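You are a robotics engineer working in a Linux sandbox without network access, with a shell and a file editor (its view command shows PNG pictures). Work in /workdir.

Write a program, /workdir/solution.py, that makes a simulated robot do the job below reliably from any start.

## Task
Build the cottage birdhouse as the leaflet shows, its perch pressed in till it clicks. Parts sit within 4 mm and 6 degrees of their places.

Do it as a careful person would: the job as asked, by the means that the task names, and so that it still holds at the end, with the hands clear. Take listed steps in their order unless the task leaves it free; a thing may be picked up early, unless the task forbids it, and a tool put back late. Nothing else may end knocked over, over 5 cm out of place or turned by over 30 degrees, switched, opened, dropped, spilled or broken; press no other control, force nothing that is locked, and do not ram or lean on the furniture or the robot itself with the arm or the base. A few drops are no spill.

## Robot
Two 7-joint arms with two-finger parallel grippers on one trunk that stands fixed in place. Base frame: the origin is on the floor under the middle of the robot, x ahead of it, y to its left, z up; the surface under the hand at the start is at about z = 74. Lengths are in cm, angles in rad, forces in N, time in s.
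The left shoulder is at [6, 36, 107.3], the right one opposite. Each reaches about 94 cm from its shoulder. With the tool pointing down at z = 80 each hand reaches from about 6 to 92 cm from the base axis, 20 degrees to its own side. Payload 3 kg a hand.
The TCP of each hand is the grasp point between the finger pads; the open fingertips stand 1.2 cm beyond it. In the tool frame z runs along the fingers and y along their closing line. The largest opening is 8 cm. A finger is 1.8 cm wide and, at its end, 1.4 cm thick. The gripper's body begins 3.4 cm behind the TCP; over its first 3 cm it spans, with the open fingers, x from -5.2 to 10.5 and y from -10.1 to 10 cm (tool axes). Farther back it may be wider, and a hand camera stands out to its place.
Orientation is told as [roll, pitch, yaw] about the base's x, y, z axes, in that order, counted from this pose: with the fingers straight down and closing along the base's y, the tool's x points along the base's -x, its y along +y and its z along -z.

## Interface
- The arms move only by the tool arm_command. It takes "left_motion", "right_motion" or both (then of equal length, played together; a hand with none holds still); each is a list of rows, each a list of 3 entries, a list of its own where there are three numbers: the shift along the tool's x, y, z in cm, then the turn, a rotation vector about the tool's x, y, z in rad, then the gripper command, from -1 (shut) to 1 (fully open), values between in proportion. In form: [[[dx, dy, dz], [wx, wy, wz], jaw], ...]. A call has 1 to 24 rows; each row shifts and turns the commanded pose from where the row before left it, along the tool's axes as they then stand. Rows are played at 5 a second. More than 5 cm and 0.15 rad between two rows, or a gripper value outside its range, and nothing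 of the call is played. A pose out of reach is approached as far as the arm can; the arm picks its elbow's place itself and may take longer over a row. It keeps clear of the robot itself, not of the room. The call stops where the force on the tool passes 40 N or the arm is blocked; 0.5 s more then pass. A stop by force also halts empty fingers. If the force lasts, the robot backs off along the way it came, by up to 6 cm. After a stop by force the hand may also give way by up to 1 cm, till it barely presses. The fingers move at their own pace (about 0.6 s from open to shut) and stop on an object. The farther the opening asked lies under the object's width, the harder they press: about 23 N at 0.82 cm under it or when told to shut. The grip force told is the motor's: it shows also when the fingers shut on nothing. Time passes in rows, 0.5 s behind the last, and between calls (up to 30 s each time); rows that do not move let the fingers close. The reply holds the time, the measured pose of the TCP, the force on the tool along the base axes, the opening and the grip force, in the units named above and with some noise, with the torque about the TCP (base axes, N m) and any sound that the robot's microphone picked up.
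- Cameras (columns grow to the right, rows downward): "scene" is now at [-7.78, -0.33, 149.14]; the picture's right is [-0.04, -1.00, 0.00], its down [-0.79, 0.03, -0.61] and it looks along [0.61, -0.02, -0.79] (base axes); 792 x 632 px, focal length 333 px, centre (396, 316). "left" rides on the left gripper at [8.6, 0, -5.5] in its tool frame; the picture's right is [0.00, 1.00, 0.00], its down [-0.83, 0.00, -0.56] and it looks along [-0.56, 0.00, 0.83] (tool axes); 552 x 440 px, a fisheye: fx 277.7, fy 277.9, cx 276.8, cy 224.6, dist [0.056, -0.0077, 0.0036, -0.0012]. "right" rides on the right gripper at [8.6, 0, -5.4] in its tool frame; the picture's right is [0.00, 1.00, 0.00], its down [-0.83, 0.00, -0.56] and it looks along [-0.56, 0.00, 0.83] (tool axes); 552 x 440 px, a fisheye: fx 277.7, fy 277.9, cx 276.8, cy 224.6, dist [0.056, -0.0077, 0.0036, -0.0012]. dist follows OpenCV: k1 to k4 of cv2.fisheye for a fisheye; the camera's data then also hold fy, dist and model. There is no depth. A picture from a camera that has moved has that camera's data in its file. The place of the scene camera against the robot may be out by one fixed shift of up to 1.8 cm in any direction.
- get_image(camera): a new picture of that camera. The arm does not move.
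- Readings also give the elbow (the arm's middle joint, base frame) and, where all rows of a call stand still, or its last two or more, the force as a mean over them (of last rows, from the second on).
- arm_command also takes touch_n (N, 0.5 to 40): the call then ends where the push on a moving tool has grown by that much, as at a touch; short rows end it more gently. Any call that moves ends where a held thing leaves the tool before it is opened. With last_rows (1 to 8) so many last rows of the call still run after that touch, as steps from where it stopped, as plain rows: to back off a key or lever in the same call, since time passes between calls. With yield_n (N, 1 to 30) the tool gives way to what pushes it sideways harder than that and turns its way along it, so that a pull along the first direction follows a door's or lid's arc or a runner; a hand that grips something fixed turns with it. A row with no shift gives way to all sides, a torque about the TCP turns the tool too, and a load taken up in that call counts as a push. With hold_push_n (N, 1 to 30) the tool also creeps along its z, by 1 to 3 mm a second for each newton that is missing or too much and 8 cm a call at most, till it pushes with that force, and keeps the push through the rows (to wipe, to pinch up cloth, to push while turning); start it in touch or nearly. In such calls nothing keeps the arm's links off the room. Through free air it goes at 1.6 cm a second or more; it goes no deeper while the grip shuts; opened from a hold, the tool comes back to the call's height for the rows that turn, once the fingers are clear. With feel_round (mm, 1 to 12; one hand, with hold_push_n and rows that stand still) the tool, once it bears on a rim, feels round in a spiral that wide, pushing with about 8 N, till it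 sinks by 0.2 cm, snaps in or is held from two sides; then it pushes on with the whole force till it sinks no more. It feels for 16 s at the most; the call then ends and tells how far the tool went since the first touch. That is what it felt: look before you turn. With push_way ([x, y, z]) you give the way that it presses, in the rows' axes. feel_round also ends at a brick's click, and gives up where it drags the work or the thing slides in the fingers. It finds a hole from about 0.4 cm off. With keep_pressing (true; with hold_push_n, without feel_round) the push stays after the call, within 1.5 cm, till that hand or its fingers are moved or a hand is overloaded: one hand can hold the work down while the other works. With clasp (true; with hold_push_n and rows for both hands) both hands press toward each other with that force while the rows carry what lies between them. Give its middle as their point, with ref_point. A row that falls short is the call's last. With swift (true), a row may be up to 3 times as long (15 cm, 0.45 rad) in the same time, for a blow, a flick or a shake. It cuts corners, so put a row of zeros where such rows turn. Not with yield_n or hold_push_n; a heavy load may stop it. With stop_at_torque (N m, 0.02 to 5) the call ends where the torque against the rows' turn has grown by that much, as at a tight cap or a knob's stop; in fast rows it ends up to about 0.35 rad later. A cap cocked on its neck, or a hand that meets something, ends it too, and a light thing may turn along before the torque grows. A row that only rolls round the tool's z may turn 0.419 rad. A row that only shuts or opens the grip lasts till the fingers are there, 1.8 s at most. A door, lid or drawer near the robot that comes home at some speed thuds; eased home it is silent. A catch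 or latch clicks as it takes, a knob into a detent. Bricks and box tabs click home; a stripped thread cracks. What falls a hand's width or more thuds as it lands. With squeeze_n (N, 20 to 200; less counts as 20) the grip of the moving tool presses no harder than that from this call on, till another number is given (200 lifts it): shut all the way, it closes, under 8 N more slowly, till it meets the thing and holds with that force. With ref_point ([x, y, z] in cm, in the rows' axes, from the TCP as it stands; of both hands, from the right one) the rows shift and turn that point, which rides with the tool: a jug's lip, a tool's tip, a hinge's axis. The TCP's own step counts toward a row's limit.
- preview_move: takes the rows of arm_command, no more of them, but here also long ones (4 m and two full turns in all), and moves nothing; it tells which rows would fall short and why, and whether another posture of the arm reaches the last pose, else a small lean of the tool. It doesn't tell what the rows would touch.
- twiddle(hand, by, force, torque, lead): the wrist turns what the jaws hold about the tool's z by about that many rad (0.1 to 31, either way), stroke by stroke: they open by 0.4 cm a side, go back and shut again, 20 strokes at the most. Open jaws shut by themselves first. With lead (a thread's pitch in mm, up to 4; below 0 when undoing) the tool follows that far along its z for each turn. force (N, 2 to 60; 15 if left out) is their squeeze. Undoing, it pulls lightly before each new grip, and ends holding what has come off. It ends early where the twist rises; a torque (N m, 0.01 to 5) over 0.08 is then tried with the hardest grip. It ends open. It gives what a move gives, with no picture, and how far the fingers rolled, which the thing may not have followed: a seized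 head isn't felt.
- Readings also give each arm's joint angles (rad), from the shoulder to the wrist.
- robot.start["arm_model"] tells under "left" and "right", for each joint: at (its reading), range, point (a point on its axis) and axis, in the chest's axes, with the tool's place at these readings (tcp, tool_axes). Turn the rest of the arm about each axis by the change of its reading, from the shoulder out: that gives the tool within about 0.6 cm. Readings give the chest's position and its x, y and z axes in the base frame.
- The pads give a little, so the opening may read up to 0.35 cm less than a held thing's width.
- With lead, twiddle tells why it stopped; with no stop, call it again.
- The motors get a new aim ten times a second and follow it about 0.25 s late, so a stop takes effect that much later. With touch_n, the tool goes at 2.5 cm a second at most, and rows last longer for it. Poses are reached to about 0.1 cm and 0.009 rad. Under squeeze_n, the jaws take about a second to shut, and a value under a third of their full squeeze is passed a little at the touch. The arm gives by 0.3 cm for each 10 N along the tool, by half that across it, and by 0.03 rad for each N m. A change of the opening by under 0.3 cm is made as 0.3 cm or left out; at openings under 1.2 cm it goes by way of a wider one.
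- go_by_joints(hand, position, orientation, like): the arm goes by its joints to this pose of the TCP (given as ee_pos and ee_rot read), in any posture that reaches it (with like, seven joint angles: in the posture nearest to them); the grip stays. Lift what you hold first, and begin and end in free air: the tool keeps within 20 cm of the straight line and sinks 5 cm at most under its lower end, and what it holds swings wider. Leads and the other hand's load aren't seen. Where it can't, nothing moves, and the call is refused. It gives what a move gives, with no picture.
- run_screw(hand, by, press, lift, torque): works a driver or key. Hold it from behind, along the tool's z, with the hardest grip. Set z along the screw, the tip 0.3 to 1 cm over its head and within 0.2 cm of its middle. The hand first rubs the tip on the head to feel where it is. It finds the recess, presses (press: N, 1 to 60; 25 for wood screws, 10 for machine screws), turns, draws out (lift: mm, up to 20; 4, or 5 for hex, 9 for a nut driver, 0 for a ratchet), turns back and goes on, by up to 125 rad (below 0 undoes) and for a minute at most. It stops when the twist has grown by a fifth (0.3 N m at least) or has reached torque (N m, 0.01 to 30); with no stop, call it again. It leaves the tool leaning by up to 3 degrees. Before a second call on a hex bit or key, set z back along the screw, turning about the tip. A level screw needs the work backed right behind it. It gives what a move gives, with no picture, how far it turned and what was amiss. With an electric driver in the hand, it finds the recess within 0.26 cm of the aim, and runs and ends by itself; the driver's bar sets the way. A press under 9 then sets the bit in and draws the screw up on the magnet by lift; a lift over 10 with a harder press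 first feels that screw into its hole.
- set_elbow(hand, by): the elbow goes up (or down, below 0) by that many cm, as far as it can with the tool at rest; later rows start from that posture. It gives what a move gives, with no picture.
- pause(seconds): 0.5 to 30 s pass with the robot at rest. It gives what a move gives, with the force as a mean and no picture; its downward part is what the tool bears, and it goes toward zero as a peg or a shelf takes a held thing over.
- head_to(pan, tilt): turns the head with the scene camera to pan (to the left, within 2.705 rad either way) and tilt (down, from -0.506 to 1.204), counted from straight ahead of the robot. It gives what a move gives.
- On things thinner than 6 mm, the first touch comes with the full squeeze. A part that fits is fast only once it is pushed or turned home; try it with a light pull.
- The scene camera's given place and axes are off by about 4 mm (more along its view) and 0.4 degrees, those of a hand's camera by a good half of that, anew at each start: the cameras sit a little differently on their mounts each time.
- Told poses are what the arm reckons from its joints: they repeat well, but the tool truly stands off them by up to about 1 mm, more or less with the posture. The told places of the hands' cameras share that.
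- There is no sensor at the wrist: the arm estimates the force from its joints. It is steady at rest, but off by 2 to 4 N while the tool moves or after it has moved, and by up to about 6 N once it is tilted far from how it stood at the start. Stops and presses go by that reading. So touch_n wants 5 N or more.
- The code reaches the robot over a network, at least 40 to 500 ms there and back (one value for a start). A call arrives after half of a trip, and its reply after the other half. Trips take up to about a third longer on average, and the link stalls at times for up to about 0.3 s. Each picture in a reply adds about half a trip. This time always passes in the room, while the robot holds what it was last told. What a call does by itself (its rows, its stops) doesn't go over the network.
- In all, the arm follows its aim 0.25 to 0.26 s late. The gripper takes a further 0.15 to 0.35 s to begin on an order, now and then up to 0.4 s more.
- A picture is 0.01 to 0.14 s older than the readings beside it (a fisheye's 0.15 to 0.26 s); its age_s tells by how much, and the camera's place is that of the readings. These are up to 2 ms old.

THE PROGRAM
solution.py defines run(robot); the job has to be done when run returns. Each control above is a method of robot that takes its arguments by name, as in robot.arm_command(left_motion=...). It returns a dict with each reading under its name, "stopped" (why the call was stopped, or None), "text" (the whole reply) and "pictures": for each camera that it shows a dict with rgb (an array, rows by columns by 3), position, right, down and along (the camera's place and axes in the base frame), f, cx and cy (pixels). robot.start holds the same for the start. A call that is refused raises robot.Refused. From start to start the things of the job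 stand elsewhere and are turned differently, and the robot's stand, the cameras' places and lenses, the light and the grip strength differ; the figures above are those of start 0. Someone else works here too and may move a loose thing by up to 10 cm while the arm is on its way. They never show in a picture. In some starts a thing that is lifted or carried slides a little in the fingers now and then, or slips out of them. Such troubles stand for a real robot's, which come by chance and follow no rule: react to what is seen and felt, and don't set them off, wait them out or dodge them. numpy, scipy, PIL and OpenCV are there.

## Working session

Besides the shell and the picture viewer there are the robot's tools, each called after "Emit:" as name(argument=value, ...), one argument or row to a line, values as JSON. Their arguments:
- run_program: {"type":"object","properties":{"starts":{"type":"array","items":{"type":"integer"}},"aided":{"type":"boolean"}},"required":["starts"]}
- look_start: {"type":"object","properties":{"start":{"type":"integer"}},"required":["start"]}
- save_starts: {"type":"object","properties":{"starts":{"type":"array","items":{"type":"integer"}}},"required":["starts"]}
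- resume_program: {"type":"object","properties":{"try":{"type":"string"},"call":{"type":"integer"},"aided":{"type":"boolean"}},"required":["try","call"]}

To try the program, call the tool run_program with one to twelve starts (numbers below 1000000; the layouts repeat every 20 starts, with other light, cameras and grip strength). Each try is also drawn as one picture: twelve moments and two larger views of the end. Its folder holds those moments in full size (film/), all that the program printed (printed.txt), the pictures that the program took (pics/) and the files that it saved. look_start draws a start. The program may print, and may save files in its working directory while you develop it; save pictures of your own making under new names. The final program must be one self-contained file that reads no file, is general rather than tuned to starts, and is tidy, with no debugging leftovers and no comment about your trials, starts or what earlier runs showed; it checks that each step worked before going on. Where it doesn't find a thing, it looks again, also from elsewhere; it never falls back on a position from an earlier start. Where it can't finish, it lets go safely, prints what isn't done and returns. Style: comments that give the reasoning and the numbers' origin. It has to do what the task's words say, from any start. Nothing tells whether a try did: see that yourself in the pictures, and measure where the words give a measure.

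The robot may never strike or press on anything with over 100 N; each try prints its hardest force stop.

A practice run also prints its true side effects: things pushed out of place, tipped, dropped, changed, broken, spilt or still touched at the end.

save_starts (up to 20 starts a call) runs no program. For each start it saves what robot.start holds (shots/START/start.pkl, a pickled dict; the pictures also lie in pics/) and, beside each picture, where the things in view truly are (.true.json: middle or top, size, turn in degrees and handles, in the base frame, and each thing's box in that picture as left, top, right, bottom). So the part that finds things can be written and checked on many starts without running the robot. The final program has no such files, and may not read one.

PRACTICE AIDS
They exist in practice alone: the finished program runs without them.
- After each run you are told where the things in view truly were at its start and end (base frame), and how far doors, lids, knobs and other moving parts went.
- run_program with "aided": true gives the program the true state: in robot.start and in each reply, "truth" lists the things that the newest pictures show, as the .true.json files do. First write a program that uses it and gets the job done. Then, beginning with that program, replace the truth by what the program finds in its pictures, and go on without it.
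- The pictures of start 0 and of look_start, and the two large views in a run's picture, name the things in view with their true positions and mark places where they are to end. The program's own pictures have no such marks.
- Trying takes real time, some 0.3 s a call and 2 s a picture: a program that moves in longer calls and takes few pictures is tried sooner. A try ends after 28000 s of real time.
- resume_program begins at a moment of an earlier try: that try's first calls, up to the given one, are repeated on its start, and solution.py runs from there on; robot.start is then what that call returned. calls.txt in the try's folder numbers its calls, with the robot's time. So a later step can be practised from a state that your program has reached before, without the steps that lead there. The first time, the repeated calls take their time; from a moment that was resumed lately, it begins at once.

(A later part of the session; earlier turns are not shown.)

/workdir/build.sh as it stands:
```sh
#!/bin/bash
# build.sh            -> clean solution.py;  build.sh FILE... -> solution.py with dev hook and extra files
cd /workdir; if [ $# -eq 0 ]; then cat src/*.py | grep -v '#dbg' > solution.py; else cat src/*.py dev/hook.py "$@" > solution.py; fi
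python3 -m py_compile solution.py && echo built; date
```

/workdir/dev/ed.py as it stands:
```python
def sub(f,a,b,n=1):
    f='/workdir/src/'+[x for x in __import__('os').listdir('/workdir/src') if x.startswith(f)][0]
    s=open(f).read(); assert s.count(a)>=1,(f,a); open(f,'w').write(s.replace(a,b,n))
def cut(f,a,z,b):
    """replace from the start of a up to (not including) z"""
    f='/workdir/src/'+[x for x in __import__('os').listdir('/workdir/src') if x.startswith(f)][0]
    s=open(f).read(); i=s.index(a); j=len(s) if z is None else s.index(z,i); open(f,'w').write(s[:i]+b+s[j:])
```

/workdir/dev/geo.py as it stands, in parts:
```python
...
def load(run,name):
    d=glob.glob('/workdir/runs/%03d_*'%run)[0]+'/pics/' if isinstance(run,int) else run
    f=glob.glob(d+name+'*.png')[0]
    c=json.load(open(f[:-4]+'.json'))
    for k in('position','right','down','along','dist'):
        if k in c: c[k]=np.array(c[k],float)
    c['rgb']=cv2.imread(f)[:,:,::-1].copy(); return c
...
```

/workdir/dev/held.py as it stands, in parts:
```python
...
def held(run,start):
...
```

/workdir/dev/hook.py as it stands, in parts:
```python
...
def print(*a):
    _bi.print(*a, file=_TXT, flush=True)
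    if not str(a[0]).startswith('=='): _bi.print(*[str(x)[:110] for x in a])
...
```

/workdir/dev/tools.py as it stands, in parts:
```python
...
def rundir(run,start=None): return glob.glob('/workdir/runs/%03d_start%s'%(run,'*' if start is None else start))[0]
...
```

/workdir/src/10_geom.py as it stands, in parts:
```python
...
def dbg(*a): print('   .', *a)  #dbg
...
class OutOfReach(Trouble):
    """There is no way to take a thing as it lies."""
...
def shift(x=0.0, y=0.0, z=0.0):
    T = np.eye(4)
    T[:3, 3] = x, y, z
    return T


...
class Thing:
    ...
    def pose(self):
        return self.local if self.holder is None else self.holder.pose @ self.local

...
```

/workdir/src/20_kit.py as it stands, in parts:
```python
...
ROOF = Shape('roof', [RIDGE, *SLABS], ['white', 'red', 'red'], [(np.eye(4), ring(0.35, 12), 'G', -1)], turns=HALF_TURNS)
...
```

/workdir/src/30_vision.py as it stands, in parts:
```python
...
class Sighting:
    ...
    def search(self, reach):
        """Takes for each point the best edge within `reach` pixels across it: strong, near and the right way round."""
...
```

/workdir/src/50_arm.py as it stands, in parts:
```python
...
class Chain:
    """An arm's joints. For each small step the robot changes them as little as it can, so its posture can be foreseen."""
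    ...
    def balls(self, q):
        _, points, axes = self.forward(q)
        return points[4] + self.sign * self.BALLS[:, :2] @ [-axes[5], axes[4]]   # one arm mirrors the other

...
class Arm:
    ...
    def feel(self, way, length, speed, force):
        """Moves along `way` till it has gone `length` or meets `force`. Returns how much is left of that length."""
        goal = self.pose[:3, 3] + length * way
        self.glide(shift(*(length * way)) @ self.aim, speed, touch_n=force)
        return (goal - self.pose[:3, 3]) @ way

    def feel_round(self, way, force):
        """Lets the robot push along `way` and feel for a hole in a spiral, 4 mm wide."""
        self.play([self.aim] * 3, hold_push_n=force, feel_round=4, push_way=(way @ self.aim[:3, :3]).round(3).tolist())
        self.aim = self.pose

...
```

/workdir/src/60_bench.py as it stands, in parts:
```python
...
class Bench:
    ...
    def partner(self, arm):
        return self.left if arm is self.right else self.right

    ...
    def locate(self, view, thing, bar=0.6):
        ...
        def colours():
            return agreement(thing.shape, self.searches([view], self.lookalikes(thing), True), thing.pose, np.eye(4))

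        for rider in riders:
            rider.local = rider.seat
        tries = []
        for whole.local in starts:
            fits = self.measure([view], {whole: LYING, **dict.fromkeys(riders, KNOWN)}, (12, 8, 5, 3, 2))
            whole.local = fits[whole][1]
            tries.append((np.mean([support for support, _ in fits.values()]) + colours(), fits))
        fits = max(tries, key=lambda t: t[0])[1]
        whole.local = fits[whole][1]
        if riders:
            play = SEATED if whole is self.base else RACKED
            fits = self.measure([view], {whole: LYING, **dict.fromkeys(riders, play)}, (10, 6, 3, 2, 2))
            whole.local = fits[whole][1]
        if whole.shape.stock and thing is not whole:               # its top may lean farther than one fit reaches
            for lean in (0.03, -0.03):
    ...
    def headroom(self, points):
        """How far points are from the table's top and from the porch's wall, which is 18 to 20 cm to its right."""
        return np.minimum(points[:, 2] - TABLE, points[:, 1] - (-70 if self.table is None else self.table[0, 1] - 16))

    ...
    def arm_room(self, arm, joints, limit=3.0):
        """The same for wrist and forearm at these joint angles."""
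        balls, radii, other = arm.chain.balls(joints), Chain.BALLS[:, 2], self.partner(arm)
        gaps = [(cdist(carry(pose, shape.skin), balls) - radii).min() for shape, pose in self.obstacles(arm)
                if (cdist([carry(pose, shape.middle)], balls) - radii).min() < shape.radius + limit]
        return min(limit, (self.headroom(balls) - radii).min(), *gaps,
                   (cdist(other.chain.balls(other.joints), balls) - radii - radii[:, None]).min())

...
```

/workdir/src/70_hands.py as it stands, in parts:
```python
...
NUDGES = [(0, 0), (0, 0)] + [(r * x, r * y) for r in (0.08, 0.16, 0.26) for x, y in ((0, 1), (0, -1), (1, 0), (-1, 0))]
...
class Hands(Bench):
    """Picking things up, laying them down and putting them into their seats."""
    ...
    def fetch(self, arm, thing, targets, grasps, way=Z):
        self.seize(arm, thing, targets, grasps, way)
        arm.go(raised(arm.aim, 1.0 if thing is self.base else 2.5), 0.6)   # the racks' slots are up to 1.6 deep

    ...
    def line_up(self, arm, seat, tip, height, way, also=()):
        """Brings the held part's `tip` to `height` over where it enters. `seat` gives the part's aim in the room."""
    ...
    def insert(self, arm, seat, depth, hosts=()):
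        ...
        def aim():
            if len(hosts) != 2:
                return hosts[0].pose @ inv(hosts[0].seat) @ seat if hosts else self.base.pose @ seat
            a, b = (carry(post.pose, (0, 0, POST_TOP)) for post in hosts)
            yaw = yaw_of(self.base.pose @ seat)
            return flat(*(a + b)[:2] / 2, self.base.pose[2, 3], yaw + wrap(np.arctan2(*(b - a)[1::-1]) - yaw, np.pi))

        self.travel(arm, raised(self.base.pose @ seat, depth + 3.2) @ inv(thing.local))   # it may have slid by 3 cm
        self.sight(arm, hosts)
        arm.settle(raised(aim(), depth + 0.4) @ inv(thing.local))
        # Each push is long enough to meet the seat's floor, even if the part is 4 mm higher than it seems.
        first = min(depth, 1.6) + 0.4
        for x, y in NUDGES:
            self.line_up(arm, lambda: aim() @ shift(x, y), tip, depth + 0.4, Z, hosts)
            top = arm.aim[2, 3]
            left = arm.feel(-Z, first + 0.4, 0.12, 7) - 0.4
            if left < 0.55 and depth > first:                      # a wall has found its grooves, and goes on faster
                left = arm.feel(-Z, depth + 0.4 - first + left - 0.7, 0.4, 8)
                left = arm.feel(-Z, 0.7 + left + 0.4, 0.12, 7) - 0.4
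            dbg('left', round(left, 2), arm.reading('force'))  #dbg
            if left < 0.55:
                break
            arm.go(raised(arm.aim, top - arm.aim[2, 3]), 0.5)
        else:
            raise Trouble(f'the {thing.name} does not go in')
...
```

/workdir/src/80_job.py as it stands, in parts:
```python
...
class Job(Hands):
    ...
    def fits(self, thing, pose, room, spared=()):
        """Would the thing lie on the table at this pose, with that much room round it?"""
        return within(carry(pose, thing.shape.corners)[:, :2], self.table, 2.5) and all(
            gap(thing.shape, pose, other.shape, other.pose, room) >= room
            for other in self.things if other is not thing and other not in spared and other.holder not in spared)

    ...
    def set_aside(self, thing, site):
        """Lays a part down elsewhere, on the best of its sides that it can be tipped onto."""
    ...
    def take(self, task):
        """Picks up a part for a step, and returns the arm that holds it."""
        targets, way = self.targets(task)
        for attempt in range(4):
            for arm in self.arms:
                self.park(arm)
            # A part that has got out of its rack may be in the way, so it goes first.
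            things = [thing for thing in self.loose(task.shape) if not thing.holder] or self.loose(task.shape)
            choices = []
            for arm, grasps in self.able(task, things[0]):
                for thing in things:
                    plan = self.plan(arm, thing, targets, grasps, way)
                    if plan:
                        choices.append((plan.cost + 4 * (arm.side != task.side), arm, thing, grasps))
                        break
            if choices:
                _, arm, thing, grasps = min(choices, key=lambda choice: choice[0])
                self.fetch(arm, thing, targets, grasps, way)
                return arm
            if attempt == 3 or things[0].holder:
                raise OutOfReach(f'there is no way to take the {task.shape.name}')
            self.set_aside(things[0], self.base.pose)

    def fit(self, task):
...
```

```bash
cd /workdir && cat > /tmp/q.py <<'E'
exec(open('/workdir/dev/t17.py').read().split("if __name__=='__main__':\n    what")[0])
import re
d=rundir(30,213); out=[]
V={v.n:v for v in held(30,213)}
on=False
for l in open(d+'/log.txt'):
    if l.startswith('=='): on='fence 1' in l; on and print(l.strip())
    if not on: continue
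    m=re.search(r'\. fit (\d+)',l)
    if m: n=int(m[1])
    if 'line_up' in l: lu=l.strip()[9:]
    m=re.search(r'\. left (-?[\d.]+) (.*)',l)
    if m:
        v=V[n]; tb=[t for t in v.log['truth'] if 'base' in t['name']][0]; tf=min([t for t in v.log['truth'] if 'fence' in t['name']],key=lambda t:t['centre'][0]*0+abs(t['centre'][1]-tb['centre'][1]))
        print(n,m[1],m[2],tb['centre'][:2],tb['yaw'],tf['centre'],tf['yaw'],tf['tilt'],lu[:24])
    elif not l.startswith('   .'): print(l.strip()[:100])
E
python3 /tmp/q.py
```

```text
== picket fence 1 call 488 clock 1076.4 1077.8 cpu 64
== picket fence 1 call 488 clock 1076.4 1077.8 cpu 64
73 1.21 [-0.8  1.5  0.9] [53.2, -1.1] -90.0 [44.8, -7.0, 79.6] 90.0 0  [-0.086 -0.038 -0.032] 
74 1.31 [-0.9  0.7  1.1] [53.2, -1.1] -90.0 [44.7, -7.0, 79.5] 90.0 0  [-0.009 -0.016  0.073] 
75 1.33 [-0.8  0.5 -0.2] [53.2, -1.1] -90.0 [44.7, -7.0, 79.5] 90.0 0  [-0.088 -0.021  0.075] 
77 1.23 [-0.3  2.   1.4] [53.2, -1.1] -90.0 [44.8, -7.1, 79.5] 90.0 0  [ 0.02   0.02  -0.016] 
78 1.22 [0.7 2.1 1.2] [53.2, -1.1] -90.0 [44.8, -7.0, 79.5] 90.0 0  [-0.095  0.042 -0.016] 
79 1.28 [-1.8  2.1  1.5] [53.2, -1.1] -90.0 [44.8, -7.0, 79.5] 90.0 0  [-0.023 -0.116  0.03 ] 
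80 1.34 [-0.6  1.9 -0.4] [53.2, -1.1] -90.0 [44.7, -7.1, 79.6] 90.0 0  [-0.118  0.043 -0.075] 
82 1.31 [-0.7  1.3 -0.2] [53.2, -1.1] -90.0 [44.8, -7.1, 79.5] 90.0 0  [0.048 0.043 0.027] [-0
84 1.32 [-1.1  1.1  0.6] [53.2, -1.1] -90.0 [44.8, -6.9, 79.5] 90.0 0  [-0.091  0.007  0.013] 
86 1.31 [-0.9  2.4  2.1] [53.2, -1.1] -90.0 [44.6, -7.2, 79.5] 90.0 0  [ 0.091  0.007 -0.018] 
88 1.31 [-1.8  1.3  0.8] [53.2, -1.1] -90.0 [44.5, -7.0, 79.5] 90.0 0  [-0.009  0.016 -0.016] 
90 1.26 [-1.2  2.6  1. ] [53.2, -1.1] -90.0 [44.9, -7.0, 79.5] 90.0 0  [ 0.113 -0.04  -0.021] 
92 1.28 [-1.7  3.7 -1.3] [53.2, -1.1] -90.0 [44.8, -6.8, 79.6] 90.0 0  [-0.052  0.052 -0.042] 
94 1.27 [-1.9  1.5 -0.4] [53.2, -1.1] -90.0 [44.7, -7.4, 79.6] 90.0 0  [-0.03   0.059 -0.049] 
picket fence 1: the picket fence does not go in
== picket fence 1 call 604 clock 1081.2 1287.4 cpu 78
== picket fence 1 call 604 clock 1081.2 1287.4 cpu 78
96 1.35 [-0.4  1.3  0. ] [53.2, -1.1] -90.0 [44.8, -7.0, 79.5] 90.0 0  [-0.095 -0.045  0.035] 
97 1.3 [-0.5  0.9 -0.1] [53.2, -1.1] -90.0 [44.7, -7.1, 79.5] 90.0 0  [-0.003  0.018  0.006] 
98 1.32 [-0.7  1.8 -0.3] [53.2, -1.1] -90.0 [44.7, -7.1, 79.5] 90.0 0  [-0.112  0.04  -0.011] 
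100 1.3 [ 1.1  1.5 -0.6] [53.2, -1.1] -90.0 [44.8, -7.0, 79.5] 90.0 0  [-0.031 -0.005  0.017] 
102 1.29 [-1.1  0.8  0.8] [53.2, -1.1] -90.0 [44.7, -7.0, 79.6] 90.0 0  [ 0.074  0.05  -0.035] 
104 1.41 [-1.3  2.2 -0.9] [53.2, -1.1] -90.0 [44.7, -7.1, 79.6] 90.0 0  [ 0.004 -0.034 -0.049] 
105 1.34 [-1.5  2.5  0.6] [53.2, -1.1] -90.0 [44.7, -7.1, 79.4] 90.0 0  [-0.11   0.095  0.118] 
107 1.21 [-0.6  2.4 -0.1] [53.2, -1.1] -90.0 [44.8, -7.0, 79.6] 90.0 0  [ 0.018  0.002 -0.029] 
109 1.33 [-1.3  2.3  0.9] [53.2, -1.1] -90.0 [44.7, -6.9, 79.5] 90.0 0  [-0.039  0.036 -0.007] 
111 1.18 [-1.1  2.9  1.1] [53.2, -1.1] -90.0 [44.6, -7.2, 79.5] 90.0 0  [ 0.092 -0.011  0.023] 
113 1.36 [-1.2  2.7 -0.1] [53.2, -1.1] -90.0 [44.5, -7.1, 79.6] 90.0 0  [-0.006  0.034 -0.064] 
115 1.2 [-2.   1.2  1.3] [53.2, -1.1] -90.0 [44.9, -7.0, 79.5] 90.0 1  [ 0.084 -0.048  0.065] 
117 1.36 [-1.7  1.1  1. ] [53.2, -1.1] -90.0 [44.8, -6.8, 79.5] 90.0 1  [-0.063  0.074  0.041] 
119 1.26 [-0.2  0.5  0.8] [53.2, -1.1] -90.0 [44.7, -7.3, 79.5] 90.0 1  [ 0.002 -0.032  0.071] 
picket fence 1: the picket fence does not go in
== picket fence 1 call 710 clock 1081.2 1454.2 cpu 91
== picket fence 1 call 710 clock 1081.2 1454.2 cpu 91
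121 1.29 [-0.9  1.9  0.4] [53.2, -1.1] -90.0 [44.8, -7.1, 79.5] 90.0 1  [-0.085  0.027  0.   ] 
122 1.29 [-1.9  1.   1.1] [53.2, -1.1] -90.0 [44.7, -7.0, 79.5] 90.0 1  [ 0.055 -0.031  0.016] 
123 1.3 [-3.4  2.2 -0.6] [53.2, -1.1] -90.0 [44.7, -7.0, 79.5] 90.0 1  [-0.101  0.011 -0.001] 
125 1.19 [-1.3  1.8 -0.5] [53.2, -1.1] -90.0 [44.8, -7.1, 79.5] 90.0 1  [0.021 0.04  0.026] [-0
126 1.2 [-0.3  1.3  1.9] [53.2, -1.1] -90.0 [44.9, -7.0, 79.6] 90.0 1  [-0.075  0.008 -0.021] 
128 1.35 [-1.8  2.3 -0.1] [53.2, -1.1] -90.0 [44.8, -7.1, 79.6] 90.0 1  [-0.046 -0.01  -0.045] 
129 1.29 [-0.8  3.3  1.7] [53.2, -1.1] -90.0 [44.7, -7.1, 79.5] 90.0 1  [-0.118  0.085  0.087] 
131 -0.08 [-2.4  1.6  1.4] [53.2, -1.1] -90.0 [44.8, -7.0, 79.6] 90.0 1  [ 0.062 -0.024 -0.003] 
```

```bash
cd /workdir && (python3 dev/t17.py post 29 30 > /tmp/post.txt & python3 dev/t17.py finch 29 30 > /tmp/finch.txt; wait); tail -2 /tmp/post.txt; awk '$3>3' /tmp/post.txt | head -20; cat /tmp/finch.txt; for w in cake plug roof; do python3 dev/t17.py $w 30 | tail -2; done
```

```text
mean [ 0.02  0.02 -0.   -0.02 -0.02 -0.04  0.01 -0.01 -0.05 -0.01  0.03]
sd [0.08 0.05 0.05 0.08 0.05 0.04 0.01 0.02 0.11 0.04 0.24]
216 29 6 l [ 0.11  0.05 -0.14] cam/side [-0.11 -0.05] fit [ 0.01 -0.   -0.  ] true [0.08 0.03 0.07]
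213 45 4 l [ 0.06 -0.06 -0.11] cam/side [-0.06  0.06] fit [-0.01 -0.    0.01] true [-0.31  0.    0.08]
215 36 4 l [ 0.01  0.06 -0.02] cam/side [-0.01 -0.06] fit [-0.07  0.02 -0.04] true [-0.1  -0.02 -0.09]
220 40 8 l [-0.3  -0.01  0.13] cam/side [0.3 0. ] fit [-0.1  -0.02 -0.04] true [-0.27  0.01  0.08]
220 50 4 l [-0.14  0.02  0.  ] cam/side [ 0.14 -0.03] fit [-0.08 -0.   -0.02] true [-0.09  0.   -0.04]
223 50 4 l [-0.04  0.04  0.06] cam/side [ 0.04 -0.05] fit [-0.02  0.01  0.02] true [-0.04  0.01  0.02]
200 89 2 r [-0.12  0.08  0.02] cam/side [0.01 0.14] fit [0.04 0.   0.03] true [0.04 0.08 0.01]
201 98 32 r [0.01 0.04 0.03] cam/side [0.04 0.01] fit [-0.01  0.    0.  ] true [0.14 0.3  0.23]
201 135 54 r [-0.07  0.05 -0.08] cam/side [-0.04  0.08] fit [-0.  0.  0.] true [0.07 0.33 0.23]
201 191 15 r [ 0.06  0.01 -0.07] cam/side [0.06 0.01] fit [-0. -0.  0.] true [-0.19  0.37  0.11]
203 81 2 r [ 0.    0.21 -0.02] cam/side [0.19 0.1 ] fit [-0.01 -0.   -0.  ] true [ 0.1  -0.01  0.19]
204 89 7 r [ 0.51 -0.27  0.02] cam/side [ 0.03 -0.58] fit [ 0.  0. -0.] true [ 0.65 -0.04  0.59]
204 106 52 r [-0.1  -0.16 -0.07] cam/side [-0.16  0.1 ] fit [0. 0. 0.] true [0.08 0.22 0.23]
204 159 3 r [-0.15 -0.58 -0.01] cam/side [-0.42 -0.43] fit [0.01 0.02 0.01] true [ 0.05  0.07 -0.06]
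205 88 4 r [0.06 0.19 0.  ] cam/side [0.19 0.04] fit [-0.11  0.02 -0.06] true [-0.32  0.06  0.13]
206 94 48 r [ 0.15  0.12 -0.1 ] cam/side [ 0.17 -0.07] fit [-0.01  0.    0.  ] true [-0.04  0.21  0.22]
206 143 2 r [ 0.08  0.2  -0.07] cam/side [0.17 0.14] fit [0.03 0.02 0.01] true [-0.09  0.1  -0.06]
208 96 3 r [ 0.07 -0.01  0.09] cam/side [ 0.02 -0.07] fit [-0.05 -0.02 -0.02] true [0.01 0.05 0.01]
211 84 2 r [ 0.06 -0.   -0.05] cam/side [ 0.03 -0.06] fit [-0.  0. -0.] true [0.1  0.09 0.09]
214 91 2 r [ 0.02  0.02 -0.05] cam/side [ 0.03 -0.01] fit [-0.03  0.02 -0.01] true [-0.1   0.05 -0.06]
216 110 2 r [-0.22 -0.06 -0.06] cam/side [-0.16  0.16] fit [-0.    0.01  0.  ] true [-0.3   0.03 -0.14]
201 97 2 r [ 0.18  0.17 -0.  ] cam/side [ 0.24 -0.07] fit [-0.    0.01  0.  ] true [-0.08  0.1  -0.01]
204 92 2 r [-0.04 -0.04  0.08] cam/side [-0.05  0.01] fit [-0.    0.01 -0.  ] true [0.22 0.19 0.15]
213 143 2 l [ 0.05 -0.1  -0.04] cam/side [-0.11  0.01] fit [-0.02  0.03  0.  ] true [-0.05  0.11 -0.08]
215 88 2 l [-0.04 -0.01  0.02] cam/side [0.01 0.04] fit [0.08 0.02 0.05] true [0.02 0.11 0.1 ]
217 88 2 r [-0.02  0.1   0.08] cam/side [0.07 0.07] fit [-0.01  0.01 -0.  ] true [0.08 0.05 0.09]
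219 88 5 r [ 0.13  0.28 -0.04] cam/side [0.3  0.03] fit [-0.01  0.01 -0.  ] true [-0.07  0.07 -0.03]
220 94 4 r [-0.07  0.05  0.08] cam/side [0.01 0.09] fit [-0.  0. -0.] true [0.05 0.18 0.1 ]
222 79 2 r [-0.03  0.16 -0.04] cam/side [0.13 0.1 ] fit [0.04 0.05 0.02] true [-0.13  0.14  0.09]
223 96 24 r [0.25 0.26 0.04] cam/side [ 0.35 -0.1 ] fit [-0.02  0.01 -0.  ] true [-0.03  0.17  0.46]
227 96 2 l [ 0.06 -0.16  0.12] cam/side [-0.17  0.02] fit [-0.08  0.04 -0.06] true [0.06 0.04 0.01]
230 86 30 r [ 0.01 -0.46 -0.03] cam/side [0.46 0.01] fit [ 0.   -0.01  0.01] true [-0.29 -0.03  0.53]
mean [ 0.03  0.   -0.01  0.05 -0.01 -0.01  0.01 -0.   -0.    0.12  0.12]
sd [0.14 0.2  0.06 0.18 0.16 0.04 0.01 0.02 0.19 0.1  0.18]
mean [-0.06  0.02  0.01 -0.06 -0.01 -0.03  0.   -0.02  0.02 -0.01 -0.01]
sd [0.04 0.03 0.03 0.04 0.03 0.03 0.01 0.02 0.04 0.05 0.03]
mean [-0.03  0.03  0.   -0.04  0.01 -0.02  0.    0.   -0.    0.    0.02]
sd [0.05 0.05 0.03 0.05 0.04 0.03 0.01 0.01 0.06 0.06 0.05]
mean [ 0.01  0.01 -0.   -0.01  0.01  0.06  0.    0.02  0.05  0.    0.01]
sd [0.07 0.05 0.09 0.05 0.07 0.04 0.01 0.02 0.06 0.06 0.07]
```

```bash
cd /workdir && python3 - <<'E'
exec(open('dev/ed.py').read())
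sub('70',"""        for x, y in NUDGES:
            self.line_up(arm, lambda: aim() @ shift(x, y), tip, depth + 0.4, Z, hosts)
            top = arm.aim[2, 3]
            left = arm.feel(-Z, first + 0.4, 0.12, 7) - 0.4
""","""        for attempt, (x, y) in enumerate(NUDGES):
            self.line_up(arm, lambda: aim() @ shift(x, y), tip, depth + 0.4, Z, hosts)
            top = arm.aim[2, 3]
            left = arm.feel(-Z, first + 0.4, 0.12, 7) - 0.4
            if left > 0.55 and depth < first and attempt % 2 == 0:
                dbg('before', round(left, 2), arm.pose[:3, 3])  #dbg
                arm.feel_round(-Z, 9)
                dbg('felt', arm.pose[:3, 3], [l for l in arm.reply['text'].split('\\n') if 'feel' in l or 'felt' in l or 'touch' in l])  #dbg
                left = arm.pose[2, 3] - (top - first)
""")
sub('60',"""        balls, radii, other = arm.chain.balls(joints), Chain.BALLS[:, 2], self.partner(arm)
""","""        balls, radii, other = arm.chain.balls(joints), Chain.BALLS[:, 2], self.partner(arm)
        post = np.hypot(*(balls - other.chain.shoulder).T[:2])     # the robot stops 22 cm short of the other arm's root
""")
sub('60',"""        return min(limit, (self.headroom(balls) - radii).min(), *gaps,""","""        return min(limit, (self.headroom(balls) - radii).min(), post.min() - 22, *gaps,""")
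sub('60',"""np.mean([support for support, _ in fits.values()]) + colours(), fits""","""np.mean([support for support, _ in fits.values()]) + 2 * colours(), fits""")
sub('80',"""            if choices:
                _, arm, thing, grasps = min(choices, key=lambda choice: choice[0])
                self.fetch(arm, thing, targets, grasps, way)
                return arm
            if attempt == 3 or things[0].holder:
                raise OutOfReach(f'there is no way to take the {task.shape.name}')
            self.set_aside(things[0], self.base.pose)
""","""            # A loose part that can't be taken as it lies, or at which the hand has failed twice, is laid elsewhere.
            failures = sum(np.linalg.norm(T[:3, 3] - things[0].middle) < 5 for T in self.failures)
            if not things[0].holder and (not choices and attempt < 3 or failures > 1 and attempt == 0):
                with contextlib.suppress(OutOfReach):
                    self.set_aside(things[0], self.base.pose)
                    continue
            if not choices:
                break
            _, arm, thing, grasps = min(choices, key=lambda choice: choice[0])
            self.fetch(arm, thing, targets, grasps, way)
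            return arm
        raise OutOfReach(f'there is no way to take the {task.shape.name}')
""")
E
head -40 src/10_geom.py; cat dev/mk.py; python3 dev/mk.py -f "fence 1" 030_start213 -t "fence 1"
```

```text
"""Builds the cottage birdhouse in the order of its leaflet.

Every joint of the kit has about 0.5 mm of play a side, less than the arms and their cameras are good for as they
come. So each part is found by fitting a model of its edges to the hand cameras' pictures, is measured again in the
fingers together with its seat, and is then tried gently until it goes in.

Lengths are in cm, angles in rad, forces in N. Poses are 4 x 4 matrices in the robot's base frame.
"""
import collections
import functools
import itertools

import cv2
import numpy as np
from scipy.spatial import ConvexHull
from scipy.spatial.distance import cdist
from scipy.spatial.transform import Rotation

_DBG = {}  #dbg
def dbg(*a): print('   .', *a)  #dbg
DEG = np.pi / 180
X, Y, Z = np.eye(3)
TABLE = 74.0                                 # height of the table's top, as the robot's description gives it
BLOCK = 2.2                                  # thickness of the base and of the racks


class Trouble(Exception):
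    """A step did not work out; the message says how."""


class Lost(Trouble):
    """A thing is not where it was thought to be. It counts as lost till it has been found again."""

    def __init__(self, thing, how='is not where it should be'):
        super().__init__(f'the {thing.name} {how}')
        thing.lost = True


class OutOfReach(Trouble):
    """There is no way to take a thing as it lies."""
# mk.py [-f STEP RUNDIR] [-t STEP] [extra files]: dev build; with -f prints the call to resume from
import sys,pickle,base64,subprocess,glob
a=sys.argv[1:]; out=''
if '-f' in a:
    k=a.index('-f'); step,run=a[k+1:k+3]; del a[k:k+3]
    d=glob.glob('/workdir/runs/%s*'%run)[0]; s=[v for k,v in pickle.load(open(d+'/states.pkl','rb')).items() if step in k][0]
    out+=f'_FROM={step!r}; _CALL0={s["call"]}; _STATE={base64.b64encode(pickle.dumps(s["state"]))!r}\n'
    print('resume',d.split('/')[-1],'call',s['call'],[l for l in open(d+'/calls.txt') if l.startswith('%d '%s['call'])])
if '-t' in a:
    k=a.index('-t'); out+=f'_TO={a[k+1]!r}\n'; del a[k:k+2]
open('/workdir/dev/_cfg.py','w').write(out)
subprocess.run(['/workdir/build.sh','dev/_cfg.py',*a])
built
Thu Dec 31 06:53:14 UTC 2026
resume 030_start213 call 489 ['489 1081.2 s pause\n']
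```

```bash
cd /workdir && sed -i 's/^import collections$/import collections\nimport contextlib/' src/10_geom.py && python3 dev/mk.py -f "fence 1" 030_start213
```

```text
built
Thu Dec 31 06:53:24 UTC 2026
resume 030_start213 call 489 ['489 1081.2 s pause\n']
```

Emit:
resume_program(
  try="030_start213",
  call=489,
  aided=true,
)

```text
start 213: the program ran to its end; ended at 1423 s after 141 calls; force stops 0; side effects: none; picture: runs/031_start213/film.png
truly, at the start (base frame, cm): birdhouse base middle [72.4, -7.3, 75.1], turned -25.0 degrees; nest plug middle [49.7, -48.0, 75.5], turned 79.0 degrees; seed cake middle [43.4, -56.8, 75.5], turned 92.0 degrees; corner post middle [54.7, 36.2, 80.8], turned -91.0 degrees; corner post middle [60.5, 36.1, 80.8], turned -91.0 degrees; corner post middle [66.3, 36.0, 80.8], turned -91.0 degrees; corner post middle [72.1, 35.9, 80.8], turned -91.0 degrees; window wall middle [59.4, 16.9, 80.3], turned -78.0 degrees; window wall middle [65.2, 18.2, 80.3], turned -78.0 degrees; entrance wall middle [70.6, 19.4, 82.9], turned -78.0 degrees; gable wall middle [76.7, 20.7, 82.9], turned -78.0 degrees; picket fence middle [46.1, -30.8, 77.4], turned -111.0 degrees; picket fence middle [51.0, -32.7, 77.4], turned -111.0 degrees; birdhouse roof middle [72.5, -35.8, 79.0], turned 144.0 degrees; carved finch middle [44.5, -11.8, 74.9], turned -177.0 degrees; perch middle [53.8, -10.2, 74.6], turned -116.0 degrees
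truly, at the end (base frame, cm): birdhouse base middle [53.2, -1.1, 75.1], turned -90.0 degrees; seed cake middle [45.5, -1.2, 76.3], turned 141.0 degrees; corner post middle [60.7, -6.6, 80.8], turned -179.0 degrees; corner post middle [50.7, -6.6, 80.8], turned 178.0 degrees; corner post middle [50.7, 4.4, 80.8], turned -178.0 degrees; window wall middle [55.6, -6.7, 81.7], turned 180.0 degrees; entrance wall middle [50.3, -1.1, 84.3], turned -90.0 degrees; picket fence middle [44.8, -7.1, 77.6], turned 90.0 degrees; picket fence middle [44.9, 4.9, 77.6], turned 90.0 degrees; birdhouse roof middle [55.8, -1.1, 90.0], turned 90.0 degrees; carved finch middle [55.8, -0.7, 96.4], turned -90.0 degrees; perch middle [48.0, -1.1, 82.2], turned -90.0 degrees; trim rack middle [47.4, -34.9, 75.0], turned -111.0 degrees; post rack middle [63.5, 36.2, 75.1], turned -90.0 degrees
The birdhouse is built.
```

```bash
cd /workdir && grep -v " fit " runs/031_start213/log.txt | cut -c1-330 | head -60
```

```text
== picket fence 1 call 489 clock 1081.2 1081.2 cpu 2
   . plan picket fence right 9.7 4 [ 46.287 -30.733  79.4  ] 158 0
   . locate 0 picket fence 0.87 0.82 [2.46 2.4  2.46 2.4 ] True
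   . width picket fence 5.97 [-1.2  2.   2.3] 27.5
   . line_up [-0.052 -0.037 -0.001] [-0.002  0.003 -0.001]
   . call 516 arm_command stopped: stopped in row 19 (right hand): the force on the tool changed by as much as was asked; the commanded pose now lies on the row's line, as far along as the tool got | []
   . left -0.05 [-0.2  2.   0.5]
   . rel [-0.038 -0.079 -0.049]
   . locate 3 picket fence 0.85 0.83 [2.1] True
== picket fence 2 call 520 clock 1082.6 1154.1 cpu 6
   . plan picket fence right 10.6 0 [ 50.951 -32.641  79.318] 158 0
   . locate 4 picket fence 0.83 0.84 [2.31 0.87 2.31 0.87] True
   . width picket fence 5.97 [-1.6  0.7  1.9] 27.8
   . slid [0.43 0.55 0.43] [-0.08  0.01  0.4 ] [-0.    0.01  0.  ]
   . line_up [ 0.024 -0.048  0.015] [-0.002 -0.005  0.   ]
   . call 547 arm_command stopped: stopped in row 20 (right hand): the force on the tool changed by as much as was asked; the commanded pose now lies on the row's line, as far along as the tool got | []
   . left -0.02 [-1.   1.4  0.7]
   . rel [-0.032 -0.037 -0.025]
   . locate 7 picket fence 0.83 0.8 [2.12] True
== roof call 551 clock 1157.4 1228.1 cpu 11
   . plan roof right 1.0 0 [ 72.823 -35.836  83.4  ] 55 0
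   . locate 8 roof 0.79 0.98 [2.74 2.74] True
   . width roof 1.8 [-0.4  1.4  2. ] 28.0
   . line_up [-0.01  -0.028 -0.015] [0.001 0.004 0.005]
   . call 577 arm_command stopped: stopped in row 12 (right hand): the force on the tool changed by as much as was asked; the commanded pose now lies on the row's line, as far along as the tool got | []
   . left 0.01 [-1.1  2.   0.9]
   . rel [-0.068 -0.008  0.026]
   . locate 11 roof 0.8 0.93 [2.19] True
== finch call 581 clock 1231.8 1292.8 cpu 15
   . plan finch left 3.8 0 [41.818 16.199 75.594] 90 -150
   . locate 12 finch 0.88 0.96 [2.8  2.   2.02 2.12 2.8  1.97 2.02 2.14] True
   . width finch 4.74 [ 0.6  0.8 -1. ] 28.1
   . line_up [-0.057 -0.1    0.137] [-0.004 -0.003 -0.006]
   . call 606 arm_command stopped: stopped in row 18 (left hand): the force on the tool changed by as much as was asked; the commanded pose now lies on the row's line, as far along as the tool got | []
   . left -0.01 [-2.6 -0.7  0.1]
   . rel [ 0.036  0.044 -0.074]
   . locate 15 finch 0.8 0.93 [1.95] True
== turn of the finch call 610 clock 1369.8 1302.5 cpu 26
   . plan finch left 3.1 0 [55.73  -1.052 97.231] -62 -91
   . locate 16 finch 0.92 0.93 [2.25] True
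   . width finch 1.8 [-2.3  2.6 -0.9] 28.2
   . locate 17 finch 0.82 0.93 [2.06] True
The birdhouse is built.
```

```bash
cd /workdir && cat > dev/e20.py <<'E'
_ins0 = Hands.insert
def _ins(self, arm, seat, depth, hosts=()):
    NUDGES[0] = (0.15, 0.25) if arm.load.shape is not ROOF else (0, 0)
    return _ins0(self, arm, seat, depth, hosts)
Hands.insert = _ins
E
python3 dev/mk.py -f "fence 1" 030_start213 dev/e20.py
```

```text
built
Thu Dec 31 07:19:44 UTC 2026
resume 030_start213 call 489 ['489 1081.2 s pause\n']
```

Emit:
resume_program(
  try="030_start213",
  call=489,
  aided=true,
)

```text
start 213: the program ran to its end; ended at 1535 s after 183 calls; force stops 0; side effects: none; picture: runs/032_start213/film.png
truly, at the start (base frame, cm): birdhouse base middle [72.4, -7.3, 75.1], turned -25.0 degrees; nest plug middle [49.7, -48.0, 75.5], turned 79.0 degrees; seed cake middle [43.4, -56.8, 75.5], turned 92.0 degrees; corner post middle [54.7, 36.2, 80.8], turned -91.0 degrees; corner post middle [60.5, 36.1, 80.8], turned -91.0 degrees; corner post middle [66.3, 36.0, 80.8], turned -91.0 degrees; corner post middle [72.1, 35.9, 80.8], turned -91.0 degrees; window wall middle [59.4, 16.9, 80.3], turned -78.0 degrees; window wall middle [65.2, 18.2, 80.3], turned -78.0 degrees; entrance wall middle [70.6, 19.4, 82.9], turned -78.0 degrees; gable wall middle [76.7, 20.7, 82.9], turned -78.0 degrees; picket fence middle [46.1, -30.8, 77.4], turned -111.0 degrees; picket fence middle [51.0, -32.7, 77.4], turned -111.0 degrees; birdhouse roof middle [72.5, -35.8, 79.0], turned 144.0 degrees; carved finch middle [44.5, -11.8, 74.9], turned -177.0 degrees; perch middle [53.8, -10.2, 74.6], turned -116.0 degrees
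truly, at the end (base frame, cm): birdhouse base middle [53.2, -1.2, 75.1], turned -90.0 degrees; seed cake middle [45.4, -1.3, 76.3], turned 141.0 degrees; corner post middle [60.7, -6.7, 80.8], turned -179.0 degrees; corner post middle [50.6, -6.7, 80.8], turned 179.0 degrees; corner post middle [50.6, 4.3, 80.8], turned -179.0 degrees; window wall middle [55.6, -6.7, 81.7], turned -180.0 degrees; entrance wall middle [50.1, -1.3, 84.3], turned -90.0 degrees; picket fence middle [44.9, -7.2, 77.6], turned 90.0 degrees; picket fence middle [44.8, 4.8, 77.6], turned 90.0 degrees; birdhouse roof middle [55.5, -1.3, 90.0], turned 90.0 degrees; carved finch middle [55.5, -0.9, 96.4], turned -90.0 degrees; perch middle [47.9, -1.3, 82.1], turned -90.0 degrees; trim rack middle [47.4, -34.9, 75.0], turned -111.0 degrees; post rack middle [63.5, 36.2, 75.1], turned -90.0 degrees
The birdhouse is built.
```

```bash
cd /workdir && grep -v " fit \|changed by as much" runs/032_start213/log.txt | cut -c1-400 | head -60
```

```text
== picket fence 1 call 489 clock 1081.2 1081.2 cpu 1
   . plan picket fence right 9.7 4 [ 46.287 -30.733  79.4  ] 158 0
   . locate 0 picket fence 0.86 0.82 [2.45 2.4  2.45 2.4 ] True
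   . width picket fence 5.97 [-1.4  2.   2.8] 28.2
   . slid [0.44 0.6  0.44] [0.01 0.01 0.34] [-0.   -0.01  0.  ]
   . line_up [-0.365  0.163 -0.045] [-0.     0.004 -0.001]
   . line_up [-0.007 -0.027  0.028] [-0.001  0.003  0.   ]
   . before 1.36 [44.27 -6.78 81.31]
   . felt [44.29 -6.71 81.17] ['the right tool went since the first touch: [0.03, 0.06, -0.14]']
   . left 1.23 [-0.6  4.5  7.5]
   . line_up [ 0.348 -0.128  0.368] [-0.006 -0.002 -0.002]
   . line_up [-0.053 -0.009 -0.034] [-0.005 -0.001 -0.004]
   . left 1.18 [-0.7  0.9  1.3]
   . line_up [-0.056 -0.015 -0.305] [-0.003 -0.001 -0.005]
   . before 1.15 [44.58 -7.03 81.13]
   . call 534 arm_command stopped: stopped in row 3 (right hand): it sank and bears again, or is held from two sides; the commanded pose is now the measured one | []
   . felt [44.9  -7.04 79.69] ['the right tool went since the first touch: [0.34, -0.01, -1.46]']
   . left -0.29 [0.1 2.4 0.6]
   . rel [-0.055 -0.302 -0.243]
   . locate 7 picket fence 0.87 0.83 [2.09] True
== picket fence 2 call 538 clock 1082.6 1203.5 cpu 7
   . plan picket fence right 10.6 0 [ 50.951 -32.642  79.32 ] 158 0
   . locate 8 picket fence 0.83 0.84 [2.35 0.85 2.35 0.85] True
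   . width picket fence 5.97 [-1.7  0.6  1.6] 27.8
   . line_up [-0.252  0.088 -0.008] [-0.003  0.004  0.003]
   . line_up [-0.063  0.07   0.025] [-0.003  0.004  0.005]
   . before 1.4 [44.41  5.09 80.94]
   . call 569 arm_command stopped: stopped in row 3 (right hand): it sank and bears again, or is held from two sides; the commanded pose is now the measured one | []
   . felt [44.79  4.85 79.47] ['the right tool went since the first touch: [0.38, -0.25, -1.48]']
   . left -0.07 [0.5 2.8 0. ]
   . rel [-0.085 -0.19  -0.074]
   . locate 12 picket fence 0.9 0.8 [2.11] True
== roof call 573 clock 1207.0 1289.3 cpu 13
   . plan roof right 1.0 0 [ 72.823 -35.836  83.4  ] 55 0
   . locate 13 roof 0.8 0.98 [2.75 2.75] True
   . width roof 1.8 [-0.3  1.5  1.1] 27.8
   . line_up [-0.034 -0.206 -0.021] [-0.02   0.007  0.004]
   . line_up [ 0.019  0.094 -0.001] [ 0.011 -0.002  0.006]
   . line_up [ 0.036 -0.028 -0.041] [-0.001 -0.002  0.004]
   . left -0.03 [0.1 1.3 0.9]
   . rel [-0.103 -0.111 -0.019]
   . locate 18 roof 0.78 0.93 [2.2] True
== finch call 611 clock 1293.0 1367.0 cpu 19
   . plan finch left 3.8 0 [41.818 16.199 75.594] 90 -150
   . locate 19 finch 0.87 0.96 [2.77 1.98 1.99 2.17 2.78 1.98 1.99 2.17] True
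   . width finch 4.74 [ 0.6  1.8 -1.2] 28.1
   . line_up [ 0.196 -0.083  0.179] [-0.004  0.002 -0.006]
   . line_up [ 0.018 -0.01  -0.   ] [-0.003  0.003 -0.006]
   . before 1.26 [56.45 -0.48 98.92]
   . felt [56.15 -0.67 98.92] ['the left tool went since the first touch: [-0.31, -0.17, -0.01]']
   . left 1.07 [-0.3  1.1  7.4]
   . slid [0.55 0.49 0.65] [-0.02  0.05 -0.03] [-0.02  0.    0.04]
   . line_up [-0.167  0.311  0.133] [0.031 0.024 0.003]
   . line_up [0.08  0.023 0.351] [-0.002  0.     0.001]
   . left 0.02 [ 0.3  1.  -0.3]
   . rel [ 0.007  0.073 -0.028]
   . locate 25 finch 0.8 0.93 [1.95] True
== turn of the finch call 652 clock 1481.7 1376.7 cpu 34
   . plan finch left 3.0 0 [55.46  -1.241 97.248] -61 -90
   . locate 26 finch 0.93 0.93 [2.24] True
```

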